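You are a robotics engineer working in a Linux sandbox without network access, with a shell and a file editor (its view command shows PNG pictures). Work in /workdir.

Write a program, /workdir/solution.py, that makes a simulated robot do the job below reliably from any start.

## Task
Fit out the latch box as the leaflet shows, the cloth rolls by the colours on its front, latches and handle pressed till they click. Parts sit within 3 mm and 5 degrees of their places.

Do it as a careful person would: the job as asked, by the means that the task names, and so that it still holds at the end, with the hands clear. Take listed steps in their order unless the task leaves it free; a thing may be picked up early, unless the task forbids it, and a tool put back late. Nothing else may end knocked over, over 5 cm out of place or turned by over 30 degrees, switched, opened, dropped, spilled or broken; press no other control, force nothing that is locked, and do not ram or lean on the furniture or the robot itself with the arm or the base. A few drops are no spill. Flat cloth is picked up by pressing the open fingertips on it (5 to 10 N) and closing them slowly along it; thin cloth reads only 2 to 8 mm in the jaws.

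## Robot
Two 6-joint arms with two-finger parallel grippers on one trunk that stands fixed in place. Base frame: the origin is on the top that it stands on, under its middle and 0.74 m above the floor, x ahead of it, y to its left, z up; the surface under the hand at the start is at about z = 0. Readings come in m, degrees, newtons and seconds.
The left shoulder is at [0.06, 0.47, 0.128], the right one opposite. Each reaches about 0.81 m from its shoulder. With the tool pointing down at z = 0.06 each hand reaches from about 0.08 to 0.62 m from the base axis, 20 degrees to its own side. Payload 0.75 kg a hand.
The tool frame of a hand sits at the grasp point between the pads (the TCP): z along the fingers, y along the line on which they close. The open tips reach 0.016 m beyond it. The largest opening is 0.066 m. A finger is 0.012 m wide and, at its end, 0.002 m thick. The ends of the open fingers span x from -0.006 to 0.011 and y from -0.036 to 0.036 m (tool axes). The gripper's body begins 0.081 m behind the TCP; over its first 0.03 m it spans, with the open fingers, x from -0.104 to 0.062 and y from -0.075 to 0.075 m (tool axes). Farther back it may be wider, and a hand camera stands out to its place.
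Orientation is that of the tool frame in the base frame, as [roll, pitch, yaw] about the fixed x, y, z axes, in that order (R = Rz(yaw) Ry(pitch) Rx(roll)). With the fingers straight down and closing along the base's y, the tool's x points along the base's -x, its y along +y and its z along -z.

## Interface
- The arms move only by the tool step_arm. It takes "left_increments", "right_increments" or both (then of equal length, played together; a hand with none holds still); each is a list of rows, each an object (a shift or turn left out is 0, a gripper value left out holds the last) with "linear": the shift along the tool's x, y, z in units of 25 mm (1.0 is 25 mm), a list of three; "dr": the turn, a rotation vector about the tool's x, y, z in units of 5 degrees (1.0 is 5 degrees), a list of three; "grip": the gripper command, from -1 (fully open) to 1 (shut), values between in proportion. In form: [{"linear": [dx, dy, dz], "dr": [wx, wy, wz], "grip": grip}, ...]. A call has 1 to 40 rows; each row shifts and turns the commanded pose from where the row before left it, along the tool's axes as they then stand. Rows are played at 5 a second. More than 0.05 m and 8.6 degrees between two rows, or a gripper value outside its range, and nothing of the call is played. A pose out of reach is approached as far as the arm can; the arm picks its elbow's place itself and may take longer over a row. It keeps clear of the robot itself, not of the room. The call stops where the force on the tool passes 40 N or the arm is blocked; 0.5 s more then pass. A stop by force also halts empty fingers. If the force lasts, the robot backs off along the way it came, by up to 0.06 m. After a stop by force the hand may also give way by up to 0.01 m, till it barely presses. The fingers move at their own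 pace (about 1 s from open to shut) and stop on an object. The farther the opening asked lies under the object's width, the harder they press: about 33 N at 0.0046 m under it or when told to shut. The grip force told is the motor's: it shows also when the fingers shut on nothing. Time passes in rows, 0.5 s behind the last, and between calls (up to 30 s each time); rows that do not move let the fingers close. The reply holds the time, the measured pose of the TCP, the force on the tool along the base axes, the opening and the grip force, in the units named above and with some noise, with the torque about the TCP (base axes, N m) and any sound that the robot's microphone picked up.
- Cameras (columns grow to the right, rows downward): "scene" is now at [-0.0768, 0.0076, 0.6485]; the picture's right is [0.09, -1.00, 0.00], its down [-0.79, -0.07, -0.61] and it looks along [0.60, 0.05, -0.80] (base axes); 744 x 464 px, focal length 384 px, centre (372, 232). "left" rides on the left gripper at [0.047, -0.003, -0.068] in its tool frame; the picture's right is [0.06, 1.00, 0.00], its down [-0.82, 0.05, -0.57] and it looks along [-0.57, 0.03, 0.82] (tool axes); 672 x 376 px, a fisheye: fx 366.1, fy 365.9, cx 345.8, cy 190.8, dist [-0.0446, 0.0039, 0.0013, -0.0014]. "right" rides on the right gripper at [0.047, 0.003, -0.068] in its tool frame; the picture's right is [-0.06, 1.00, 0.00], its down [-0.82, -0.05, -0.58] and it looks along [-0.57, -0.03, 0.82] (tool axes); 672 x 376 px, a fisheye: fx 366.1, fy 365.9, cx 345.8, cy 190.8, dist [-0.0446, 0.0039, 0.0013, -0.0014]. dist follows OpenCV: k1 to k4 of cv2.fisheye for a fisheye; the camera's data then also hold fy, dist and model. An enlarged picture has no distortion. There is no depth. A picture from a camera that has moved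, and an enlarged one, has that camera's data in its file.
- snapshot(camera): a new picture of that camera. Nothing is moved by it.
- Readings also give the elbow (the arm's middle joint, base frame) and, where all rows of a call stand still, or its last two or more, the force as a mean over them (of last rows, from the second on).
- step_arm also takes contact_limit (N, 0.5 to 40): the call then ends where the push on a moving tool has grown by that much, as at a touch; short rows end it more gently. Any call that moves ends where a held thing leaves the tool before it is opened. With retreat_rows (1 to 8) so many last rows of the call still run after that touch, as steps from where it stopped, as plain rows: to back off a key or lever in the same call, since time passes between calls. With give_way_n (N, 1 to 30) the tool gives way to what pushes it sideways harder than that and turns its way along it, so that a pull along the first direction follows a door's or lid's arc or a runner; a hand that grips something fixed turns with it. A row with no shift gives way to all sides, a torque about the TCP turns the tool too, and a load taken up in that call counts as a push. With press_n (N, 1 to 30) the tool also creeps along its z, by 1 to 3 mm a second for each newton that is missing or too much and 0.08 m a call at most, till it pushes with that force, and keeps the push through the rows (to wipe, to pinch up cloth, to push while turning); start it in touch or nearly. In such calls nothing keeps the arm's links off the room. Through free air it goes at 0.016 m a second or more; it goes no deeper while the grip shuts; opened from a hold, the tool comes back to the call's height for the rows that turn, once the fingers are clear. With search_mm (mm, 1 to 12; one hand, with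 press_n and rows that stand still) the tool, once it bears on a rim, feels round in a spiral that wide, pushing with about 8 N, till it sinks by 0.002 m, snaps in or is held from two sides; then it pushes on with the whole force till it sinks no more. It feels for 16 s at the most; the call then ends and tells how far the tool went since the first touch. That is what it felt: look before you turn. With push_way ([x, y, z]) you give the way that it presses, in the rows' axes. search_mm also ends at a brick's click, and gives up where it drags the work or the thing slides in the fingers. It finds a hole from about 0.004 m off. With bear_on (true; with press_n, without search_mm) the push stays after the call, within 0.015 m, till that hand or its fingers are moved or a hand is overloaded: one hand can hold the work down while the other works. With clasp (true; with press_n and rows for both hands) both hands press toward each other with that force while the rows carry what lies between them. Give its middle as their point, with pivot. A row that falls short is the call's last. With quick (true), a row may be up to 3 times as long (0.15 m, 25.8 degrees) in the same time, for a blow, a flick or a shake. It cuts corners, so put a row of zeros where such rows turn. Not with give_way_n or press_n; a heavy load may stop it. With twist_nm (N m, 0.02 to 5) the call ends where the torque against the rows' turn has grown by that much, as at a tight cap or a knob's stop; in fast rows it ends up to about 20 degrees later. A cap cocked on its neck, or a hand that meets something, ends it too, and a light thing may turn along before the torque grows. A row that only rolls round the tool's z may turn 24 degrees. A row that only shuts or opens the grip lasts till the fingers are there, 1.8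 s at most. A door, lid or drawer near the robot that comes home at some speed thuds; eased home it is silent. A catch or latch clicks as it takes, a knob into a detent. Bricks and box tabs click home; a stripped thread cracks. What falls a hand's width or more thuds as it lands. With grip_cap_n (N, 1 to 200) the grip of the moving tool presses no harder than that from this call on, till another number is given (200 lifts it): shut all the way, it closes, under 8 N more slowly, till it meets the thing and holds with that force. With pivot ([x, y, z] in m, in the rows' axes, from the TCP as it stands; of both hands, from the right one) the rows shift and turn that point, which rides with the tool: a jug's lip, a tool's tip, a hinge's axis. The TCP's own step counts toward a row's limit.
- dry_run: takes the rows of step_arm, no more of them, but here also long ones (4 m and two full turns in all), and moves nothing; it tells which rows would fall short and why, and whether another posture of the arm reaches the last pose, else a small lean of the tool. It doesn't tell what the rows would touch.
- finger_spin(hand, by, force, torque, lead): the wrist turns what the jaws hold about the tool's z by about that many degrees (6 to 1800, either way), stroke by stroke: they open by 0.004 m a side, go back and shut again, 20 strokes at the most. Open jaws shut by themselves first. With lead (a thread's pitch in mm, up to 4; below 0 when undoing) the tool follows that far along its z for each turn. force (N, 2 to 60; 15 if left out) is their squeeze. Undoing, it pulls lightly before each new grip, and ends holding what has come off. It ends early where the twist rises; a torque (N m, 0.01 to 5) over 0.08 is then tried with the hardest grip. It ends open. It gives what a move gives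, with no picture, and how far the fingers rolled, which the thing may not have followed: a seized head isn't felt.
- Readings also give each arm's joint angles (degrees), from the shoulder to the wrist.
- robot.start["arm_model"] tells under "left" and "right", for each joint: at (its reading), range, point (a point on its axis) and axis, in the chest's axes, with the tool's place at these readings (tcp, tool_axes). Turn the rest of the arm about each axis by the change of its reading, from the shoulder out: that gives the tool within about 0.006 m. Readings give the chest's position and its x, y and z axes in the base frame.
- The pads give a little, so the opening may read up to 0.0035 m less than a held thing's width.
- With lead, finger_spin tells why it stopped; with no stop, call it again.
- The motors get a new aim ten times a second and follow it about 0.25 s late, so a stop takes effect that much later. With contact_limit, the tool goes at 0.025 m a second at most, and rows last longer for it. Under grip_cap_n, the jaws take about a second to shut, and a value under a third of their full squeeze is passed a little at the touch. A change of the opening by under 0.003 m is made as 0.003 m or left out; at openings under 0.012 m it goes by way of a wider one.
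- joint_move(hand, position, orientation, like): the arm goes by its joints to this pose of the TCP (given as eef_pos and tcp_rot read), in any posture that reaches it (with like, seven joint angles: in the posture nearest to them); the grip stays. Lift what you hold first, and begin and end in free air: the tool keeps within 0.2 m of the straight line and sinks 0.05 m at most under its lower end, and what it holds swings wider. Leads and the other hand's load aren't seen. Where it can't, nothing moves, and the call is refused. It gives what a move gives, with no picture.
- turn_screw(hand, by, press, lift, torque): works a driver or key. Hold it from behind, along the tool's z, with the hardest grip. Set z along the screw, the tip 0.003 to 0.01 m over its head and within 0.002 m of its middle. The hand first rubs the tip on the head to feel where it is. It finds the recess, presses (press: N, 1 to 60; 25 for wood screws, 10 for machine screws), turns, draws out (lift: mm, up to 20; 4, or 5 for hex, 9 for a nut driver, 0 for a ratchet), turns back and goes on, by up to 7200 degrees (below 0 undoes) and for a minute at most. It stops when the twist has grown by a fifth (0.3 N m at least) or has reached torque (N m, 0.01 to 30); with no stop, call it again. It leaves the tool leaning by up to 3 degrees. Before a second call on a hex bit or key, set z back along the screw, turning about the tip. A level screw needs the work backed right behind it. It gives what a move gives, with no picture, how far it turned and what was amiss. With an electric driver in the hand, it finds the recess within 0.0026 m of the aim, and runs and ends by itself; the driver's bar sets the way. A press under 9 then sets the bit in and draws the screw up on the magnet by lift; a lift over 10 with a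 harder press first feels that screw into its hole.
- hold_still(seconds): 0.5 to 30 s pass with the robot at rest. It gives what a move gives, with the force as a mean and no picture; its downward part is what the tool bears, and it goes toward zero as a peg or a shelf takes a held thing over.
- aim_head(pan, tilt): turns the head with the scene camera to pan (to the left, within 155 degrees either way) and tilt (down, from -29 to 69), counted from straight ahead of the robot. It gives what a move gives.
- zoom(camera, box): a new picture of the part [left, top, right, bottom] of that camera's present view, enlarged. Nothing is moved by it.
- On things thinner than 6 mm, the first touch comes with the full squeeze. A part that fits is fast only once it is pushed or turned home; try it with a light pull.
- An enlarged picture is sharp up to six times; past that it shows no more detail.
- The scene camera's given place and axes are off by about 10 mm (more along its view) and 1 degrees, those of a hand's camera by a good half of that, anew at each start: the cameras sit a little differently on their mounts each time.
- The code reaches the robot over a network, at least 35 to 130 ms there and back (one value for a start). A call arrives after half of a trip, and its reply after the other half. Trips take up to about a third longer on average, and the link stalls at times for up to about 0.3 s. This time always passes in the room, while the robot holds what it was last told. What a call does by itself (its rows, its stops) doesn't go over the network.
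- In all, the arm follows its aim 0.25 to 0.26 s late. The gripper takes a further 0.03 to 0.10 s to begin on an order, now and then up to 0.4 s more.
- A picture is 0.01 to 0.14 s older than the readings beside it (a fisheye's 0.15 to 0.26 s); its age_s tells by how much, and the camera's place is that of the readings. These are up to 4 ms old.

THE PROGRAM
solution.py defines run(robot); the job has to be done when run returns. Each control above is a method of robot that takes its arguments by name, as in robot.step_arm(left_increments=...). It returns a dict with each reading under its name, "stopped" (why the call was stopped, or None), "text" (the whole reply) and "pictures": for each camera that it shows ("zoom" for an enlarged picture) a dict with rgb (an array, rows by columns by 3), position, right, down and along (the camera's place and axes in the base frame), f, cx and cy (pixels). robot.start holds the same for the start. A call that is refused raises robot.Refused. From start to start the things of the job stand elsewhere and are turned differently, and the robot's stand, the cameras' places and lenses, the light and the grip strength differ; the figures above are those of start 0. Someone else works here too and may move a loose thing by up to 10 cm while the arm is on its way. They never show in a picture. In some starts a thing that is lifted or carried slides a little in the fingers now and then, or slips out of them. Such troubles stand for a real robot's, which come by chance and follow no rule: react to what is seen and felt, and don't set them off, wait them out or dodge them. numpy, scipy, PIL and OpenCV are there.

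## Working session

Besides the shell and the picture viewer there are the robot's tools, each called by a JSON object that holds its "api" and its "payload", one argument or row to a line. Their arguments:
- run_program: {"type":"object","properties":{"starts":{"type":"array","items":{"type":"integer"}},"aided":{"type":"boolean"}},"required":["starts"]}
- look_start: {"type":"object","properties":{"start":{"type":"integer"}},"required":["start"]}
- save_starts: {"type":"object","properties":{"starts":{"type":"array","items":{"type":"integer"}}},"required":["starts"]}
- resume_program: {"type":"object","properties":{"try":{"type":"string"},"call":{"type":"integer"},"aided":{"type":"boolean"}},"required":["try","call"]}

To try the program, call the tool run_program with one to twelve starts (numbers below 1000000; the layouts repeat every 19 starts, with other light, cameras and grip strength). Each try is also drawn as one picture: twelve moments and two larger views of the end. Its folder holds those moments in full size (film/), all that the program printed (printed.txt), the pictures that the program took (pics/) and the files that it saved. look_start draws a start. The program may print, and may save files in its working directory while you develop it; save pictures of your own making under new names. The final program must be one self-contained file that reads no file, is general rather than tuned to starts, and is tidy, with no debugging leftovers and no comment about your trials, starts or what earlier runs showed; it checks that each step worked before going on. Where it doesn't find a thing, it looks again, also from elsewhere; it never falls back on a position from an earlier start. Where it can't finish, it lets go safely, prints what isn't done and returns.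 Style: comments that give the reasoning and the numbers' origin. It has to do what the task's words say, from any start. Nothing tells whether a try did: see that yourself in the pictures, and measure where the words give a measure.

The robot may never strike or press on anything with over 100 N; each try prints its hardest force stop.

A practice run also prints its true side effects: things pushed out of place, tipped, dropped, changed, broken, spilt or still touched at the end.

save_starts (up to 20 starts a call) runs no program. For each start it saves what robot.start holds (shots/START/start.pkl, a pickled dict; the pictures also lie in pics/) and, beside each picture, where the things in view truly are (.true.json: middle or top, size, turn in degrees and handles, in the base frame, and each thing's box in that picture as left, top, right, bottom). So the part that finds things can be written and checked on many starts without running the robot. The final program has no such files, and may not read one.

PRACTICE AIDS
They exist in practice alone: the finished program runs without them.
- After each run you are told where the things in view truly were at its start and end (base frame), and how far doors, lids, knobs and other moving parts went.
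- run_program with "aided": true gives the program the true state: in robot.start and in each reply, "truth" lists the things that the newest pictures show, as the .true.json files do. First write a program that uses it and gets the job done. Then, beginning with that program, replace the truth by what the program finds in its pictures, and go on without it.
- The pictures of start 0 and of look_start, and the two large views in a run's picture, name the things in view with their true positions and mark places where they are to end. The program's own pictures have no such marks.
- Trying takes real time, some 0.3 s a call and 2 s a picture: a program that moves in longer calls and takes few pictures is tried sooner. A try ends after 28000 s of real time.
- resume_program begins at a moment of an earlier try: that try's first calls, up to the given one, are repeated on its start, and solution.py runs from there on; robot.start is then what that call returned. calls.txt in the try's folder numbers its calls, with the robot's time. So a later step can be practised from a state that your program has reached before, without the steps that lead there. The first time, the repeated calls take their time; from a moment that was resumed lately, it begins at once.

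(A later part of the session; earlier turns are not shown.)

```bash
cd /workdir && cat src/4_arm.py
```

```text
# ------------------------------------------------------------------------------------- the arms
# The gripper's outline was measured in side views, in tool axes. The fingers are wedges whose
# inner faces meet at the tips, so they grip near the tips.

PAD = at(2.2, 0, 8)     # the middle of the gripping faces
DOWN = at(pitch=180)    # fingers down, the hand's camera towards -x
OPEN = 66.0
PALM = join([cuboid(-30, 26, -75, 75, -111, -81, 10), cuboid(-45, 24, -26, 26, -160, -100, 12),
             cuboid(-126, -45, -24, 24, -141, -95, 12), cuboid(-36, 32, -26, 26, -230, -160, 15)])
CAMERA_CASE = cuboid(-10, 10, -10, 10, -24, -2, 6)  # in the camera's own axes
FINGER = (solid(grid((-3, 7.3), (0, 2), [16]) + grid((-17, 17.5), [4.2], [-25])
                + grid((-11, 15), [22], [-25]), 4)
          + solid(grid((-17, 17.5), [4.2], [-25]) + grid((-11, 15), [22], [-25])
                  + grid((-27, 30), (6, 29), [-48]) + grid((-20, 23), (6, 30), [-81]), 7))
# The three edges of a finger that its hand's camera sees against the background.
FINGER_EDGES = lines([(a, b, (0.5, 0, -0.8), (0.5, 0, -0.8)) for a, b in (
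    ((7.3, 0.1, 16), (-2.9, -0.1, 15.4)), ((-2.9, -0.1, 15.4), (-24.9, 6.1, -45)),
    ((7.3, 0.1, 16), (12.5, 13.8, -12)))])


def both_fingers(shape, opening):
    left = at(y=opening / 2)
    return shape.placed(left) + shape.placed(np.diag([1.0, -1, 1, 1]) @ left)


def tilt(tool):
    """The fingers' angle from straight down, in degrees."""
    return np.arccos(np.clip(-tool[2, 2], -1, 1)) / DEG


def bar(a, b, half_width):
    """A square bar from point a to point b."""
    axes = np.linalg.svd((b - a)[None])[2]
    return solid([end + half_width * (i * axes[1] + j * axes[2])
                  for end, i, j in grid((a, b), (-1, 1), (-1, 1))])


class Link:
    """Calls the robot, and keeps its latest readings and a count of the clicks it has heard."""

    def __init__(self, robot):
        self.robot, self.readings, self.clicks = robot, robot.start, 0

    def call(self, control, **arguments):
        try:
            reply = getattr(self.robot, control)(**arguments)
        except self.robot.Refused as refusal:
            raise Setback(f"the robot refused a call: {refusal}") from refusal
        for line in reply["text"].splitlines():
            if line.startswith("heard"):
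                self.clicks += line.count("snap") + line.count("click")
        return reply

    def move(self, control, **arguments):
        self.readings = self.call(control, **arguments)
        return self.readings

    def snapshot(self, camera):
        return View(self.call("snapshot", camera=camera)["pictures"][camera])

    def zoom(self, box):
        return View(self.call("zoom", camera="scene", box=box)["pictures"]["zoom"])


class Friction:
    """Learns how far each joint's command must lead the joint: a sag, and a band either way."""

    def __init__(self):
        # Per joint, in degrees: the sag, its growth with gravity's lever, and the same two for
        # the band. The first guesses are leads read off free moves.
        self.values = np.array([(0, 0.25, 0, 0, 0, 0), (0, 1.05, 0.38, 0.3, 0.3, 0),
                                (0.18, 0.37, 0.3, 0.2, 0.25, 0.28), (0, 0.5, 0.3, 0, 0, 0)]).T * DEG
        self.covariance = np.tile(np.diag(np.array([0.2, 0.15, 0.1, 0.06]) * DEG) ** 2, (6, 1, 1))

    @staticmethod
    def terms(levers, push):
        return np.c_[np.ones(6), levers, push, push * np.abs(levers)]

    def lead(self, levers, push):
        return (self.values * self.terms(levers, push)).sum(1)

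    def learn(self, levers, push, shortfall, travel):
        """A Kalman step per joint; one that was not sliding tells little. The sag drifts with travel."""
        self.covariance += np.diag(np.array([0.1, 0, 0.04, 0]) * DEG) ** 2 * min(0.12 + travel, 1)
        for k, terms in enumerate(self.terms(levers, push)):
            gain = self.covariance[k] @ terms
            gain /= terms @ gain + ((0.11 if abs(push[k]) == 1 else 0.3) * DEG) ** 2
            self.values[k] += gain * np.clip(shortfall[k], -0.6 * DEG, 0.6 * DEG)
            self.covariance[k] -= np.outer(gain, terms @ self.covariance[k])


class Arm:
    """One arm, moved by the true pose of its tool.

    Its angles are: the waist's heading, the upper arm's angle from upright, the elbow's bend, and
    the wrist's roll, pitch and roll. What the readings are off by is kept in a Kalman filter, in
    five rows of six: the base's twist, each joint's offset, its give under gravity, the tool's
    twist on the wrist, and a twist for all that holds only nearby.
    """

    # Some degrees inside the joints' ranges; the elbow keeps a bend, as the arm is weak without.
    LOW = np.array([-170, -70, 24, -150, 12, -168]) * DEG
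    HIGH = np.array([170, 78, 158, 150, 121, 168]) * DEG
    NEARBY = doubt(0.6, 0.15)
    FIRST_DOUBT = block_diag(doubt([10, 10, 3], [0.3, 0.3, 0]), np.eye(6) * (2.2 * DEG) ** 2,
                             np.eye(6) * (0.8 * DEG) ** 2, doubt(1, 0.5), NEARBY)
    # The doubt that comes back when a picture contradicts the filter: about 2.5 mm at the tool.
    SURPRISE = FIRST_DOUBT / 100 + block_diag(np.zeros((24, 24)), doubt(2, 0.5))
    # N m per radian, from the force that is read when a lead presses the tool on something.
    STIFFNESS = np.array([90, 180, 260, 27, 60, 27])
    MAST = np.array([-80, 0])  # the scene camera's, in the base frame

    def __init__(self, link, name):
        self.link, self.name = link, name
        model = link.readings["arm_model"][name]
        chest = np.array(link.readings["chest position"])
        points = (np.array([*model["point"], model["tcp"]]) + chest) * 1000
        self.shoulder = points[1]
        self.lengths = np.linalg.norm(np.diff(points[[1, 3, 5, 7]], axis=0), axis=1)
        # The room round the arm's foot and the mast, as dry runs refuse it to the hand.
        x, y, _ = self.shoulder
        self.denied = join([cuboid(x - 108, x + 108, y - 108, y + 108, -20, 80), cylinder(x, y, 86, 0, 165),
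                            cylinder(*self.MAST, 78, 0, 700), cylinder(-15, 0, 42, 0, 115),
                            cylinder(0, 0, 57, -20, 48)])
        self.base = np.eye(4)
        self.errors, self.covariance = np.zeros((5, 6)), self.FIRST_DOUBT
        self.friction = Friction()
        self.mount = None       # the hand's camera in tool axes
        self.load = None        # the part in the fingers,
        self.grip = None        # its pose in tool axes,
        self.width = 0.0        # and its width between the pads
        self.stops = []         # the poses at which a move was cut short, or to which no way led
        self.command = self.read_pose()

    def chain(self, angles):
        """The tool's pose in the base frame, the joints' axes and a point on each."""
        axes, points, rotation, point = [], [], np.eye(3), self.shoulder
        upper, fore, hand = self.lengths
        for angle, axis, length in zip(angles, (2, 1, 1, 2, 1, 2), (0, upper, fore, 0, hand, 0)):
            axes.append(rotation[:, axis])
            points.append(point)
            rotation = rotation @ turn(np.eye(3)[axis] * angle)
            point = point + rotation[:, 2] * length
        return frame(rotation, point), np.array(axes), np.array(points)

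    def unchain(self, pose):
        """The angles, elbow up, for a pose in the base frame; out of reach, the elbow is straight."""
        upper, fore, hand = self.lengths
        x, y, z = pose[:3, 3] - pose[:3, 2] * hand - self.shoulder
        heading = np.arctan2(y, x)
        bend = np.arccos(np.clip((x * x + y * y + z * z - upper ** 2 - fore ** 2) / (2 * upper * fore), -1, 1))
        lean = np.arctan2(np.hypot(x, y), z) - np.arctan2(fore * np.sin(bend), upper + fore * np.cos(bend))
        wrist = (turn([0, 0, heading]) @ turn([0, lean + bend, 0])).T @ pose[:3, :3]
        return np.array([heading, lean, bend, np.arctan2(wrist[1, 2], wrist[0, 2]),
                         np.arccos(np.clip(wrist[2, 2], -1, 1)), np.arctan2(wrist[2, 1], -wrist[2, 0])])

    def levers(self, angles):
        """Gravity's lever on each joint for a mass in the gripper's body, in forearm lengths."""
        pose, axes, points = self.chain(angles)
        arm = carry(pose, (0, 0, -110)) - points
        return (axes[:, 0] * arm[:, 1] - axes[:, 1] * arm[:, 0]) / self.lengths[1]

    def offsets(self, angles):
        return self.errors[1] + self.errors[2] * self.levers(angles)

    @property
    def footing(self):
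        """The base frame's true pose."""
        return twisted(self.base, self.errors[0])

    def pose_of(self, angles):
        """Where the tool truly is at these readings."""
        pose = self.footing @ self.chain(angles + self.offsets(angles))[0] @ twisted(at(), self.errors[3])
        return twisted(pose, self.errors[4])

    def angles_for(self, pose):
        """The readings at which the tool truly has this pose."""
        pose = twisted(pose, -self.errors[4]) @ inverse(twisted(at(), self.errors[3]))
        true = self.unchain(inverse(self.footing) @ pose)
        return true - self.offsets(true - self.offsets(true))

    def allows(self, angles):
        """Whether the joints have these angles, and the robot lets the forearm so near the mast."""
        heading, lean, bend = angles[:3]
        way, mast = np.array([np.cos(heading), np.sin(heading)]), self.MAST - self.shoulder[:2]
        reach = min(self.lengths[:2] @ np.sin([lean, lean + bend]), max(mast @ way, 0))
        return (angles > self.LOW).all() and (angles < self.HIGH).all() and np.linalg.norm(mast - reach * way) > 118

    def effort(self, pose):
        """A cost for a straight elbow, a rolled wrist, a tilted tool and a pose near a past stop.

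        As the elbow straightens, its friction reads as a force that nears the robot's stop at 40 N.
        """
        angles = self.angles_for(pose)
        if not self.allows(angles):
            return np.inf
        _, _, bend, forearm_roll, _, tool_roll = angles / DEG
        return ((max(58 - bend, 0) / 8) ** 2 + (forearm_roll / 80) ** 2 + (tool_roll / 130) ** 2 + (tilt(pose) / 34) ** 2
                + sum(3 * np.exp(-(np.divide(apart(pose, stop), (50, 40)) ** 2).sum()) for stop in self.stops))

    def read_pose(self):
        roll, pitch, yaw = self.link.readings[self.name + "_tcp_rot"]
        return at(*np.array(self.link.readings[self.name + "_eef_pos"]) * 1000, yaw, pitch, roll)

    @property
    def angles(self):
        return self.unchain(self.read_pose())

    @property
    def pose(self):
        return self.pose_of(self.angles)

    @property
    def opening(self):
        return self.link.readings[self.name + "_opening"] * 1000

    def holds(self):
        """The pads give, so the opening reads up to 3.5 mm less than the width, or 1.2 at a divider."""
        return self.load is not None and max(self.width - 5, 0.8) < self.opening < self.width + 2.5

    def gripper(self, opening):
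        case = Shape() if self.mount is None else CAMERA_CASE.placed(self.mount)
        return PALM + case + both_fingers(FINGER, opening)

    def foot(self):
        """The arm's base and shoulder."""
        x, y, _ = carry(self.footing, self.shoulder)
        return (cylinder(x, y, 110, 0, 25) + cylinder(x, y, 70, 25, 165)).solids()

    def leeway(self, pose, skin):
        """How far points of the tool at a pose stay out of the room that the robot denies them.

        The robot goes by the commands, which lead the readings by some 3 mm.
        """
        return clearance(carry(self.chain(self.angles_for(pose))[0], skin), self.denied, 18) - 3

    def limbs(self):
        angles = self.angles
        points = carry(self.footing, self.chain(angles + self.offsets(angles))[2])
        return self.foot() + bar(points[1], points[2], 38) + bar(points[2], points[4], 38)

    def motion(self, angles, point=(0, 0, 0)):
        """The twist of the tool about one of its points per radian of each joint (6 x 6)."""
        pose, axes, points = self.chain(angles + self.offsets(angles))
        rotation = self.base[:3, :3]
        return np.r_[rotation @ np.cross(axes, carry(pose, point) - points).T, rotation @ axes.T]

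    def sensitivity(self):
        """How the tool's twist depends on the filter's state."""
        pose, joints = self.pose, self.motion(self.angles)
        return np.c_[lever(self.footing[:3, 3], pose[:3, 3]), joints, joints * self.levers(self.angles),
                     block_diag(pose[:3, :3], pose[:3, :3]), np.eye(6)]

    def doubt(self, surprise=0):
        effect = self.sensitivity()
        return effect @ (self.covariance + surprise * self.SURPRISE) @ effect.T

    def learn(self, hand, surprise):
        """Takes over what a fit has found out about the gripper's pose."""
        effect, before = self.sensitivity(), self.doubt(surprise)
        self.covariance = self.covariance + surprise * self.SURPRISE
        gain = self.covariance @ effect.T @ np.linalg.inv(before)
        self.covariance -= gain @ (before - hand.doubt) @ gain.T
        for _ in range(2):
            self.errors += (gain @ twist(self.pose, hand.pose)).reshape(5, 6)

    def forget(self, distance):
        """What held only nearby fades over some 100 mm of travel."""
        keep = np.r_[np.ones(24), np.full(6, np.exp(-(distance + 3) / 100))]
        self.errors *= keep.reshape(5, 6)
        self.covariance = self.covariance * np.outer(keep, keep)
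        self.covariance[24:, 24:] += self.NEARBY * (1 - keep[-1] ** 2)

    def rows_to(self, commands):
        rows, last = [], self.command
        for command in commands:
            # A row may span 50 mm and 8.6 degrees.
            by = twist(last, command)
            count = int(max(np.linalg.norm(by[:3]) / 48, np.linalg.norm(by[3:]) / (8.3 * DEG))) + 1
            for _ in range(count):
                axes = last[:3, :3].T
                last = twisted(last, by / count)
                rows.append(({"linear": (axes @ by[:3] / count / 25).tolist(),
                              "dr": (axes @ by[3:] / count / (5 * DEG)).tolist()}, last))
        return rows

    def play(self, rows):
        """Plays (row, command after it) pairs."""
        for first in range(0, len(rows), 40):
            batch = rows[first:first + 40]
            reply = self.link.move("step_arm", **{self.name + "_increments": [row for row, _ in batch]})
            self.command = batch[-1][1]
            if reply["stopped"] or "out of reach" in reply["text"]:
                self.command = self.read_pose()  # the robot does the same
                self.stops.append(self.pose)
                raise Setback(reply["stopped"] or "a pose was out of reach")

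    def drive(self, path, free=True, force=0.0):
        """Moves the joints through angles, one set a row, and lets them come to rest.

        A joint slides only once its command leads by the friction's band. So a moving joint is
        pushed by the band, still for two rows while it catches up, and is then left without a
        push. `free` says that nothing touches the tool. A `force` (N) that presses the pads down
        builds up on the way and stays till the next move.
        """
        began, path = self.pose, np.array([self.angles, *path])
        commands, pushes = [], []
        for k in range(1, len(path) + 3):
            angles = path[min(k, len(path) - 1)]
            levers = self.levers(angles)
            pushes.append(np.clip((angles - path[max(k - 3, 0)]) / (0.08 * DEG), -1, 1))
            torques = -force * min(k / (len(path) - 1), 1) * self.motion(angles, PAD[:3, 3])[2] / 1000
            lead = self.friction.lead(levers, pushes[-1]) + torques / self.STIFFNESS
            commands.append(self.chain(angles + lead)[0])
        self.play(self.rows_to(commands))
        if free:
            self.friction.learn(levers, pushes[-3], path[-1] - self.angles, np.abs(path[-1] - path[0]).max())
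        self.forget(np.dot(apart(began, self.pose), (1, 3)))

    def follow(self, poses, **options):
        self.drive([self.angles_for(pose) for pose in poses], **options)

    def glide(self, goal, step=8.0, **options):
        """A straight move at no more than `step` mm a row."""
        start = self.pose
        count = int(np.max(np.divide(apart(start, goal), (step, 3)))) + 1
        self.follow([twisted(start, twist(start, goal) * k / count) for k in range(1, count + 1)], **options)

    def trace(self, point, shifts, **options):
        """Shifts a point (tool axes) finely. The wrist moves in jerks of 0.4 degrees, so the three
        big joints do that alone, unless that turns the tool by over 2 degrees."""
        angles = self.angles
        motion = self.motion(angles, point)
        changes = np.pad(np.linalg.solve(motion[:3, :3], shifts.T).T, ((0, 0), (0, 3)))
        if np.linalg.norm(motion[3:] @ changes[-1]) > 2 * DEG:
            changes = np.linalg.solve(motion, np.pad(shifts, ((0, 0), (0, 3))).T).T
        self.drive(angles + changes, **options)

    def nudge(self, point, shift, **options):
        self.trace(point, np.linspace(0 * shift, shift, int(np.linalg.norm(shift) / 2) + 3)[1:], **options)

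    def feel(self, point, shift, radius):
        """Shifts a point that bears on a rim, and circles it as it sinks so that it finds the hole."""
        share = np.linspace(0, 1, 21)[1:, None]
        circling = radius * np.sin(np.pi * share) * np.sin(4 * np.pi * share + [0, np.pi / 2, 0]) * [1, 1, 0]
        self.trace(point, shift * np.minimum(share * [6, 6, 2], 1) + circling, free=False)

    def settle(self, goal, point, within):
        """Brings a point (tool axes) to within so many mm, sideways, of where the goal puts it."""
        for _ in range(6):
            shift = carry(goal, point) - carry(self.pose, point)
            if np.greater(apart(self.pose, goal), (5, 1.1)).any():
                self.glide(goal)
            elif np.linalg.norm(shift * [1, 1, 0.4]) > within:
                self.nudge(point, shift)
            else:
                return

    def sweep(self, start, goal, straight=True):
        """Poses from start to goal, eased in and out: as the joints swing, or on a straight line."""
        first, last = self.angles_for(start), self.angles_for(goal)
        count = int(1.3 * max(apart(start, goal)[0] / 22, np.abs(last - first).max() / (7 * DEG))) + 1
        shares = np.arange(1, count) / count
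        shares -= 0.1 * np.sin(2 * np.pi * shares)
        poses = [self.pose_of(first + share * (last - first)) for share in shares]
        if straight:
            for pose, share in zip(poses, shares):
                pose[:3, 3] = (1 - share) * start[:3, 3] + share * goal[:3, 3]
        return poses + [goal]

    def set_opening(self, opening):
        """Opens or shuts the fingers; at 0 they press with their full force."""
        self.play([({"grip": float(np.clip(1 - 2 * opening / OPEN, -1, 1))}, self.command)])

    def parked(self):
        """The tool's pose in the base frame beside the board, out of the scene camera's way."""
        side = np.sign(self.shoulder[1])
        return at(*(self.shoulder + [170, 70 * side, 150]), yaw=22 * side) @ DOWN

    def is_parked(self):
        return apart(self.pose, self.base @ self.parked())[0] < 60

    def go_to_park(self, shift=(0, 0, 0)):
        """A move by the joints, which also leaves the commanded pose exactly known."""
        self.command = at(*shift) @ self.parked()
        angles = Rotation.from_matrix(self.command[:3, :3]).as_euler("xyz", degrees=True)
        self.link.move("joint_move", hand=self.name, position=(self.command[:3, 3] / 1000).tolist(),
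                       orientation=angles.tolist())

    def find_mount(self):
        """Places the hand's camera by the fingers' edges at two openings. Gives whether it saw them."""
        camera = None
        for opening in (OPEN, 30):
            self.set_opening(opening)
            view = self.link.snapshot(self.name)
            if camera is None:
                camera = Body(Shape(), inverse(self.read_pose()) @ view.pose, doubt(7, 0.5))
            view.pose, view.carrier = camera.pose, camera
            if Fit([view], [camera, Body(both_fingers(FINGER_EDGES, self.opening), at())]).match < 0.7:
                return False
        self.mount = camera.pose
        return True
```

```bash
cd /workdir && cat src/5_eyes.py
```

```text
# ---------------------------------------------------------------------------- finding the things

# Sureness is the share of a part's edges times the share of its paint that the pictures show.
LIKELY, CERTAIN = 0.5, 0.72


@dataclass(eq=False)
class Part(Body):
    kind: Kind = None
    paint: int = LIGHT
    sureness: float = 0.0
    fitted: bool = False
    clicked: bool = False
    askew: bool = False  # it rests tilted, propped on something
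    misses: list = field(default_factory=list)  # poses at which a hand's camera did not find it

    @property
    def agreement(self):
        """How well its edges lay on the pictures' in the last fit: about 0.9 at its true pose."""
        return self.match / self.kind.clarity

    def doubt_about(self, pivot, shift, degrees):
        """A doubt of its pose, from that along and about the axes of another frame."""
        effect = lever(pivot[:3, 3], self.pose[:3, 3])
        return effect @ doubt(shift, degrees, pivot) @ effect.T

    def adrift(self, shift, degrees):
        return self.doubt_about(at(*carry(self.pose, self.kind.middle)), shift, degrees)

    def resting(self, shift, degrees):
        """The doubt of a part at rest. On a level floor it can only slide and turn."""
        if self.askew:
            return self.adrift(shift, degrees)
        if self.kind.snaps and self.kind.on_box(self.pose):
            return self.adrift(min(shift, 1.2), min(degrees, 2.5))  # its holes leave it twice that
        turns = 0 if self.kind.round and self.pose[2, 2] > 0.9 else degrees
        return self.adrift([shift, shift, 0], [0, 0, turns])

    @property
    def convincing(self):
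        """The sureness that ends a hunt. A small dark part's outline fits fairly well in several poses."""
        return 0.88 if self.paint == DARK else CERTAIN


class Scene:
    """What is where: the kit, the loose parts and the robot, kept true by the cameras."""

    # Colours are logarithms, measured against the white table: the board's, and the latches' and handle's.
    WOOD_COLOUR, DARK_COLOUR = np.array([-0.2, -0.32, -0.54]), np.array([-1.25, -1.15, -1.0])
    # The board in thirds with a margin: each enlarged so, a millimetre is more than a pixel.
    TILES = [grid((-110, 270), (y - 175, y + 175), (0, 60)) for y in (-310, 0, 310)]
    # Where a loose part may be: on the board, or on the table within some 100 mm of it.
    FLOOR = np.array([(x, y, floor_at(x, y)) for x in range(-160, 300, 4) for y in range(-540, 541, 4)], float)

    def __init__(self, link, arms):
        self.link, self.arms = link, arms
        self.board, self.box = Body(BOARD, np.eye(4)), Body(BOX, np.eye(4))
        self.parts, self.steps = [], leaflet_steps()
        self.whole = None       # a full picture of the scene camera, at its true pose
        self.correction = None  # from that camera's given pose to its true one
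        self.paints = None
        self.changed = False    # whether the last look missed a loose part where it should be

    def loose(self):
        return [part for part in self.parts if not part.fitted]

    def lids(self):
        """The lid, if it is on the box."""
        return [part for part in self.parts if part.kind is LID and part.fitted]

    def open_places(self):
        return [[place for place in step if place.part is None] for step in self.steps]

    def target(self, place):
        """The handle goes by the lid, and a latch by the lid's and the box's slots together."""
        pose = self.box.pose @ place.pose
        for lid in self.lids():
            by_lid = min((lid.pose @ twin @ at(z=-LID_Z) @ place.pose for twin in LID.twins()),
                         key=lambda other: apart(other, pose)[1])
            pose = slid(pose, by_lid, 0.5 if place.kind is LATCH else 1)
        return pose

    def seats(self, kind):
        """The poses in which guides hold such a part: its open places and its stands."""
        return [self.target(place) for step in self.open_places() for place in step if place.kind is kind] + kind.stands

    def seat_of(self, part):
        return next((seat for seat in self.seats(part.kind) if part.kind.near(part.pose, seat, 6, 6)), None)

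    # ---- the cameras

    def find_kit(self):
        """Finds the board in the scene camera, and then that camera's true pose from the kit."""
        kit = BOARD + BOX
        offsets = np.array(grid(np.arange(120, 400, 8.0), np.arange(-280, 281, 8.0), [0]))
        for pan in (0, 15, -15):
            self.link.move("aim_head", pan=pan, tilt=56)
            self.link.move("hold_still", seconds=0.5)
            view = self.whole = self.link.snapshot("scene")
            given, middle = view.pose, offsets.mean(0)
            yaws = np.arange(-20, 21, 2.0)
            scores = np.array([outline_score(view, kit.placed(at(*middle, yaw)), offsets - middle, 4, 250)
                               for yaw in yaws])
            yaw, offset = np.unravel_index(scores.argmax(), scores.shape)
            self.correction = inverse(at(*offsets[offset], yaws[yaw]))
            view.pose = self.correction @ given
            self.place_camera([view], (15, 8, 25))
            if self.board.match > 0.4:
                return
        raise Stuck("the board with the box was not found")

    def place_camera(self, views, spreads):
        """Fits the scene camera to the kit, from doubts of so many mm and a tenth as many degrees."""
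        given, camera = inverse(self.correction) @ self.whole.pose, Body(Shape(), self.whole.pose)
        for view in views:
            view.carrier = camera
        self.box.doubt = doubt([0.7, 0.7, 0], [0, 0, 0.3])
        best_fit(views, [camera, self.box, self.board, self.backdrop()], camera,
                 [doubt(spread, spread / 10) for spread in spreads], enough=1)
        self.whole.pose, self.correction = camera.pose, camera.pose @ inverse(given)
        # The robot stands level on the same table, which leaves only its place and heading open.
        heading = np.arctan2(self.correction[1, 0], self.correction[0, 0]) / DEG
        for arm in self.arms:
            arm.base = at(*camera.pose[:2, 3], yaw=heading) @ at(*-given[:2, 3])

    def close_up(self, points):
        """An enlarged picture of the scene camera that holds these points, as far as it sees them."""
        pixels, size = self.whole.project(points), self.whole.size
        extent = size * np.clip((np.ptp(pixels, axis=0) / size).max(), 1 / 6, 1)
        low = np.clip((pixels.min(0) + pixels.max(0) - extent) / 2, 0, size - extent)
        view = self.link.zoom(np.r_[low, low + extent].astype(int).tolist())
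        return self.posed(view, self.correction @ view.pose)

    def posed(self, view, pose):
        robot = join(arm.limbs() + arm.gripper(arm.opening).placed(arm.pose) for arm in self.arms)
        view.pose, view.robot = pose, replace(robot, skin=robot.skin[:0]).placed(inverse(pose))
        return view

    def pictures(self, arm, points=None):
        """New pictures of the hand's camera and, where points are given, of the scene camera."""
        views = [self.posed(self.link.snapshot(arm.name), arm.pose @ arm.mount)]
        return views if points is None else views + [self.close_up(points)]

    def backdrop(self, but=()):
        """The parts, save some of them, as one body that only hides."""
        shapes = [part.placed().solids() for part in self.parts if part.pose is not None and part not in but]
        return Body(join(shapes), np.eye(4))

    def surroundings(self, *parts):
        """The kit without these parts, as a body that only hides."""
        return Body(self.backdrop(but=parts).shape + (BOARD + self.box.placed()).solids(), np.eye(4))

    def feet(self):
        return join(arm.foot() for arm in self.arms)

    def obstacles(self, but):
        return self.surroundings(but).shape + TABLE + LEAFLET + self.feet()

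    # ---- colours

    def white(self, view):
        """The table's colour in this picture, whose exposure is its own; the board tells it too."""
        points = self.FLOOR[::11]
        points = points[(points[:, 0] < 250) & (np.abs(points[:, :2]) > [65, 160]).any(1)]
        points = points[view.shows(view.project(points))]
        points = points[~view.hidden(points, self.surroundings().shape)]
        if len(points) < 20:
            return np.log(np.percentile(view.image, 80, (0, 1)) + 5)
        return np.median(view.colours(points) - self.WOOD_COLOUR * (points[:, 2:] > 0), 0)

    def read_front(self, view):
        """Reads the five colours on the box's front, in the order of COLUMNS."""
        patches = [np.median(view.colours(grid([-HALF_WIDTH], np.arange(y - 12, y + 13, 3), (48, 51, 54))), 0)
                   for y in COLUMNS]
        self.paints = np.array([*(patches - self.white(view)), self.WOOD_COLOUR, np.zeros(3)])

    def paint_map(self, view):
        """Each pixel's nearest paint by hue and saturation; grey is light or dark."""
        colour = np.log(cv2.GaussianBlur(view.image, (0, 0), 1) + 5) - self.white(view).astype(np.float32)
        tints = (self.paints - self.paints.mean(1, keepdims=True)).astype(np.float32)
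        paint = ((tints ** 2).sum(1) - 2 * colour @ tints.T).argmin(2)
        grey = (paint == LIGHT) | (np.ptp(colour - self.DARK_COLOUR, axis=2) < 0.35)
        # What is much darker still has no hue but that of the light that the board throws on it.
        paint[colour.mean(2) < np.where(grey, 0.65, 1.6) * self.DARK_COLOUR.mean()] = DARK
        return paint

    @staticmethod
    def painted(view, paint_map, paint, points):
        pixels = view.project(points)
        column, row = np.moveaxis(np.clip(np.rint(pixels), 0, view.size - 1).astype(int), -1, 0)
        return (paint_map[row, column] == paint) & view.shows(pixels)

    # ---- finding the parts

    def candidates(self, part, rest, view, paint_map):
        """Likely poses of the part in a picture: first by its paint, then by its outline."""
        spots = self.FLOOR + [0, 0, carry(rest, part.kind.spots[0])[2]]
        keep = self.painted(view, paint_map, part.paint, spots)
        keep[keep] = ~view.hidden(spots[keep], self.surroundings(part).shape)
        if part.paint == DARK:
            # The robot and the gaps beside the table are dark too, but wider than any part.
            ring = spots[keep, None] + np.pad(circle(0, 0, 45, 12), ((0, 0), (0, 1)))
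            keep[keep] = (self.painted(view, paint_map, DARK, ring) | ~view.shows(view.project(ring))).mean(1) < 0.45
        places = self.FLOOR[keep]
        upright, found = rest[2, 2] > 0.9, []
        for yaw in [0] if upright and part.kind.round else range(0, 180 if upright else 360, 6):
            pose = at(yaw=yaw) @ rest
            pose[:2, 3] -= carry(pose, part.kind.spots[0])[:2]
            share = self.painted(view, paint_map, part.paint, places[:, None] + carry(pose, part.kind.spots))
            likely, share = places[share.mean(1) > 0.55], share.mean(1)[share.mean(1) > 0.55]
            # Within a cell of 100 mm the part looks much the same.
            cells = likely[:, :2] // 100 @ [100, 1]
            for cell in np.unique(cells):
                group = likely[cells == cell]
                score = share[cells == cell] * outline_score(
                    view, part.shape.placed(at(*group[0]) @ pose), group - group[0], 3, 60)
                found += [(score[k], at(*group[k]) @ pose) for k in np.argsort(-score)[:20]]
        return found

    def on_floor(self, part, rests, views, maps):
        """The candidates of all the pictures, the likeliest first."""
        found = [item for rest in rests for view, paint_map in zip(views, maps)
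                 for item in self.candidates(part, rest, view, paint_map)]
        return [pose for _, pose in sorted(found, key=lambda item: -item[0])]

    def judge(self, part, views, maps):
        """Notes how sure a part's pose is after a fit. Each time that it was not there counts against it."""
        spots, screen = carry(part.pose, part.kind.spots), self.surroundings(part).shape
        shown = right = 0
        for view, paint_map in zip(views, maps):
            visible = view.shows(view.project(spots)) & ~view.hidden(spots, screen)
            shown += visible.sum()
            right += self.painted(view, paint_map, part.paint, spots[visible]).sum()
        misses = sum(part.kind.near(part.pose, pose, 8, 20) for pose in part.misses)
        shares = part.agreement, right / max(shown, 3) / 0.7, part.seen / 20
        part.sureness = np.minimum(shares, 1).prod() * 0.85 ** misses

    def measure(self, part, views, maps, shift, degrees):
        """Fits a resting part to the pictures near its pose."""
        part.doubt, part.carrier = part.resting(shift, degrees), None
        Fit(views, [part, self.surroundings(part)])
        self.judge(part, views, maps)

    def prop_up(self, part, views, maps):
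        """Fits a part at any tilt. Its distance from the camera follows from its touching something."""
        supports = self.surroundings(*self.loose()).shape + TABLE
        for shift, degrees in ((3, 10), (1.5, 4)):
            self.measure(part, views, maps, shift, degrees)
            ray, skin = unit(part.pose[:3, 3] - views[0].pose[:3, 3]), carry(part.pose, part.shape.skin)
            way = next((way for way in range(-40, 40) if clearance(skin + way * ray, supports, 1) < 0), 0)
            part.pose = at(*way * ray) @ part.pose
        self.measure(part, views, maps, 0.3, 1)
        # Its low end has to be down on the floor, or on a stand's rail.
        x, y, z = min(carry(part.pose, part.shape.skin), key=lambda point: point[2])
        part.sureness *= z < floor_at(x, y) + 10

    def has_room(self, part):
        """Whether a part can be where it is seen: in guides of its own, or clear of all else."""
        skin = carry(part.pose, part.shape.skin)
        return self.seat_of(part) is not None or clearance(skin, self.surroundings(part).shape, 1) > -1.5

    def hunt(self, part, poses, views, maps, askew=False):
        """Tries the first few of the poses that are free for a likelier one than the part has."""
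        taken = [carry(other.pose, other.kind.spots[0])
                 for other in self.parts if other is not part and other.pose is not None]
        feet, tried, best = self.feet(), [], (part.sureness, part.pose, part.askew)
        for pose in poses:
            if len(tried) == 6 or best[0] > part.convincing:
                break
            if (any(np.linalg.norm(carry(pose, part.kind.spots[0]) - spot) < 18 for spot in taken)
                    or any(np.less(apart(pose, other), 10).all() for other in tried)
                    or clearance(pose[None, :3, 3] + [0, 0, 10], feet) < 15):
                continue
            tried.append(pose)
            part.pose, part.askew = pose, askew
            if askew:
                self.prop_up(part, views, maps)
            else:
                self.measure(part, views, maps, 2.5, 3)
            if part.sureness > max(best[0] + 0.03, LIKELY) and self.has_room(part):
                best = (part.sureness, part.pose, askew)
        part.sureness, part.pose, part.askew = best

    def survey(self, views, parts):
        """Checks these parts where they are believed to be, and hunts those that are not there."""
        maps, unsure = [self.paint_map(view) for view in views], []
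        for part in parts:
            before, part.sureness = (part.pose, part.sureness), 0
            if part.pose is not None:
                self.measure(part, views, maps, 1.5, 2)
                if part.seen < 20:
                    part.pose, part.sureness = before  # it is hidden here, which says nothing new
            if part.sureness < CERTAIN:
                unsure.append(part)
        for part in unsure:
            if part.sureness < LIKELY:
                part.pose = None

        def wanted():
            return (part for part in unsure if part.sureness < part.convincing)

        for part in wanted():
            self.hunt(part, self.seats(part.kind), views, maps)
        # Standing is tried twice before lying: the parts found first explain what they hide.
        for rest in (0, 0, -1):
            for part in wanted():
                self.hunt(part, self.on_floor(part, [part.kind.rests[rest]], views, maps), views, maps)
        for part in wanted():
            self.hunt(part, self.on_floor(part, part.kind.propped(), views, maps), views, maps, askew=True)

    def take_stock(self):
        """The first look at the kit. The parts that have stands are looked for there first."""
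        views = [self.close_up(tile) for tile in self.TILES]
        self.read_front(views[1])
        stock = [*((kind, LIGHT, pose) for kind in (LONG, SHORT) for pose in kind.stands),
                 *((ROLL, paint, None) for paint in range(len(COLUMNS)) for _ in ROWS), (LID, LIGHT, LID_STAND),
                 *((kind, DARK, pose) for kind in (HANDLE, LATCH) for pose in kind.stands)]
        self.parts = [Part(kind.shape, pose, kind=kind, paint=paint) for kind, paint, pose in stock]
        self.place_camera(views, (2, 8, 20))
        self.survey(views, self.parts)
        self.place_camera(views, (2, 6))  # once more, now that it is known what the parts hide

    # ---- looking with a hand

    def look(self, arm, views, parts=()):
        """Fits the hand, the box and these parts (whose doubts are set) to the pictures.

        Gives whether the kit itself was recognised; only then the arm learns from the fit.
        """
        hand = views[0].carrier = Body(Shape(), arm.pose)
        for part in parts:
            part.carrier = hand if part is arm.load else None
        # The box may have a little play between the board's stops.
        self.box.doubt = doubt([0.2, 0.2, 0], [0, 0, 0.08])
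        box_before = self.box.pose
        # The box's own edges are faint and come in pairs, so the dividers in it are a great help.
        known = [part for part in self.parts if part.pose is not None and part not in parts
                 and (not part.fitted or part.kind in (LONG, SHORT) and not self.lids())]
        landmarks = [self.box, self.board, *(Body(part.shape, part.pose) for part in known)]
        surprises = (0, 1, 6)
        winner = best_fit(views, [hand, *landmarks, *parts, self.backdrop(but=[*parts, *known])],
                          hand, [arm.doubt(surprise) for surprise in surprises])
        seen = sum(body.seen for body in landmarks)
        recognised = seen > 100 and sum(body.seen * body.match for body in landmarks) > 0.5 * seen
        self.changed = recognised and any(body.seen > 60 and body.match < 0.2 and not part.fitted
                                          for part, body in zip(known, landmarks[2:]))
        if recognised:
            arm.learn(hand, surprises[winner])
        else:
            self.box.pose = box_before
        # What counts for the next move is where the parts are as seen from the hand.
        for thing in (*parts, views[0]):
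            thing.pose, thing.carrier = arm.pose @ inverse(hand.pose) @ thing.pose, None
        return recognised

    def sight(self, arm, views, part, doubts):
        """Finds a part by the first doubt, or by a wider one if that explains the pictures clearly better."""
        part.doubt = doubts[0]
        lids = [lid for lid in self.lids() if lid is not part]
        for lid in lids:
            lid.doubt = lid.resting(0.3, 0.1)
        self.look(arm, views, [part, *lids])
        for wider in doubts[1:]:
            trial = Body(part.shape, part.pose, wider)
            strain = Fit(views, [trial, self.surroundings(part)]).strain
            # A few edges fit somewhere by chance, so the farther it went the more it has to gain.
            if trial.seen > 0.7 * part.seen and trial.match > part.match + 0.07 + 1.5 * strain / trial.seen:
                part.pose, part.match = trial.pose, trial.match
            if part.agreement > 0.75:
                break
```

```bash
cd /workdir && cat src/6_plan.py
```

```text
# ------------------------------------------------------------------------------------- planning

APPROACH = 40.0  # the hand looks at a part from this far back along its fingers
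LEANS = (0, 12, -12, 24, -24, 35, -35, 45, -45, 55, -55, 70, -70, 90, -90)


@dataclass(eq=False)
class Hold:
    arm: Arm
    pose: np.ndarray  # of the tool, in the part's frame
    width: float

    @property
    def opening(self):
        """The fingers pass the part with 5 mm on either side."""
        return min(self.width + 10, OPEN)


@dataclass(eq=False)
class Transfer:
    """One pick and put. Both poses are turned, as the part's symmetry allows, to suit the hold."""
    hold: Hold
    source: np.ndarray
    target: np.ndarray
    cost: float  # of the part's whole way to its place


NO_WAY = Transfer(None, None, None, np.inf)


class Planner:
    RELAY = 5.0  # the cost of putting a part down on its way, in the units of an arm's effort

    def __init__(self, scene):
        self.scene = scene

    def holds(self, kind):
        """Leaning about the line on which the fingers close lengthens the reach."""
        return [Hold(arm, grip @ DOWN @ at(pitch=-lean) @ at(z=-back) @ inverse(PAD), width)
                for arm in self.scene.arms for grip, back, width in kind.grips for lean in LEANS]

    @staticmethod
    def best_twin(kind, pose, hold, obstacles, limit):
        """The cheapest way under a limit for a hold to meet a part at a pose and lift it free."""
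        arm, options = hold.arm, []
        for twin in kind.twins():
            tool = pose @ twin @ hold.pose
            if tilt(tool) < 95 and (cost := arm.effort(tool)) < limit:
                others = (tool @ at(z=-APPROACH), at(z=kind.rise(pose)) @ tool)
                options.append((max(cost, *map(arm.effort, others)), pose @ twin))
        best = (limit, None)
        for cost, turned in sorted(options, key=lambda option: option[0]):
            if cost >= best[0]:
                break
            skin, tool = arm.gripper(hold.opening).skin, turned @ hold.pose
            room = min(clearance(carry(tool @ at(z=-back), skin), obstacles, 5) for back in (0, 15))
            room = min(room, arm.leeway(tool, skin))
            if room > 0.5:
                best = min(best, (cost + (5 - room) ** 2 / 6, turned), key=lambda option: option[0])
        return best

    def ways(self, part, pose, holds, limit=20):
        """For each of the holds that can meet the part at this pose: its cost and the turned pose."""
        obstacles = self.scene.obstacles(but=part)
        ways = {hold: self.best_twin(part.kind, pose, hold, obstacles, limit) for hold in holds}
        return {hold: way for hold, way in ways.items() if way[1] is not None}

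    @staticmethod
    def cheapest(takes, puts):
        transfers = [Transfer(hold, takes[hold][1], puts[hold][1], takes[hold][0] + puts[hold][0])
                     for hold in takes if hold in puts]
        return min(transfers, key=lambda transfer: transfer.cost, default=NO_WAY)

    def free(self, part, poses):
        """Those of the poses in which nothing is in the part's way."""
        others = join(other.placed() for other in self.scene.loose() if other is not part and other.pose is not None)
        others += self.scene.feet()
        return [pose for pose in poses if clearance(carry(pose, part.shape.skin), others) > 12]

    def havens(self, part):
        return self.free(part, self.scene.seats(part.kind) + part.kind.havens)

    def aside(self, arm):
        """The best pose to put the held part down in, other than the one that it is over now.

        Where the hold suits no haven, the part goes on the open floor just as it is held.
        """
        part, hold, now = arm.load, Hold(arm, inverse(arm.grip), arm.width), arm.pose @ arm.grip
        as_held = frame(now[:3, :3])
        as_held[2, 3] = -carry(as_held, part.shape.skin)[:, 2].min()
        for poses in (self.havens(part), self.free(part, laid_out(as_held, range(0, 360, 45)))):
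            ways = [way for pose in poses if np.linalg.norm((pose - now)[:2, 3]) > 15
                    for way in self.ways(part, pose, [hold]).values()]
            if ways:
                return min(ways, key=lambda way: way[0] + apart(way[1], now)[0] / 200)[1]
        raise Stuck(f"there is no room to put the {part.kind.name} down")

    def plan(self, part, target):
        """The part's next transfer: to the target, or to a haven where a better hold takes over."""
        holds = self.holds(part.kind)
        # A part that leans in its holes yields to the fingers, so its seat is what counts.
        seat = self.scene.seat_of(part)
        source = seat if part.kind.snaps and seat is not None else part.pose
        takes, puts = self.ways(part, source, holds), self.ways(part, target, holds)
        if not (takes and puts):
            return NO_WAY
        best = self.cheapest(takes, puts)
        least = self.RELAY + sum(min(way[0] for way in ways.values()) for ways in (takes, puts))
        for haven in self.havens(part):
            if best.cost <= least or part.kind.near(haven, source, 10, 10):
                continue
            limit = min(best.cost - least, 20)
            first = self.cheapest(takes, self.ways(part, haven, takes, limit))
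            if first.hold:
                first.cost += self.RELAY + self.cheapest(self.ways(part, haven, puts, limit), puts).cost
                best = min(best, first, key=lambda transfer: transfer.cost)
        return best

    def detours(self, arm, start, goal, cruise):
        """Ways that lead up, across and down, the ones nearest to the cruising height first."""
        low, high = sorted((start[2, 3], goal[2, 3]))
        heights = [*np.arange(low, high - 10, 30), *(high + np.array([0, 12, 25, 40, 60, 85, 115]))]
        heights.sort(key=lambda z: (z < cruise, abs(z - cruise)))
        line = [start] + arm.sweep(start, goal)
        bearable = max(arm.effort(start), arm.effort(goal), 1) + 4
        # The level part begins and ends over the ends of the way or, to stay in reach, further in.
        for straight, height, shares in grid((True, False), heights, ((0, 1), (0, .7), (.3, 1), (.3, .7))):
            vias = [line[round(share * (len(line) - 1))] for share in shares]
            stops = [start, *(at(z=max(height - via[2, 3], 0)) @ via for via in vias), goal]
            if max(map(arm.effort, stops[1:3])) < bearable:
                legs = zip(stops, stops[1:], (True, straight, True))
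                yield [pose for a, b, line_up in legs if b is goal or sum(apart(a, b)) > 1
                       for pose in arm.sweep(a, b, line_up)]

    def route(self, arm, goal):
        """Poses that take the tool and its load to the goal, over all that is in the way."""
        skin = arm.gripper(arm.opening).skin
        if arm.load:
            skin = np.r_[skin, carry(arm.grip, arm.load.shape.skin)]
        obstacles, ends = self.scene.obstacles(but=arm.load), (arm.pose, goal)

        def room_at(pose):
            return min(clearance(carry(pose, skin), obstacles), arm.leeway(pose, skin))

        at_ends = [room_at(pose) - 1.5 for pose in ends]
        # Loose parts may have been moved, so the way leads over the tallest if the reach allows it.
        tallest = max((carry(part.pose, part.shape.skin)[:, 2].max() for part in self.scene.loose()
                       if part.pose is not None and part is not arm.load), default=0)
        cruise = tallest + 10 + max(pose[2, 3] - carry(pose, skin)[:, 2].min() for pose in ends)
        best, least_lack = None, 8
        for poses in self.detours(arm, *ends, cruise):
            lack = 0
            for pose in poses:
                # The room asked for is 12 mm, or near an end little more than there is at that end.
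                ways = [apart(pose, end)[0] for end in ends]
                asked, room = min(12, *np.add(at_ends, np.divide(ways, 5))), room_at(pose)
                lack = max(lack, asked - room)
                if lack >= least_lack or room < min(asked, 2) or min(ways) > 10 and arm.effort(pose) == np.inf:
                    break
            else:
                best, least_lack = poses, lack
                if lack == 0:
                    break
        if best is None:
            arm.stops.append(goal)
            raise Setback("no clear way was found for the hand")
        return best
```

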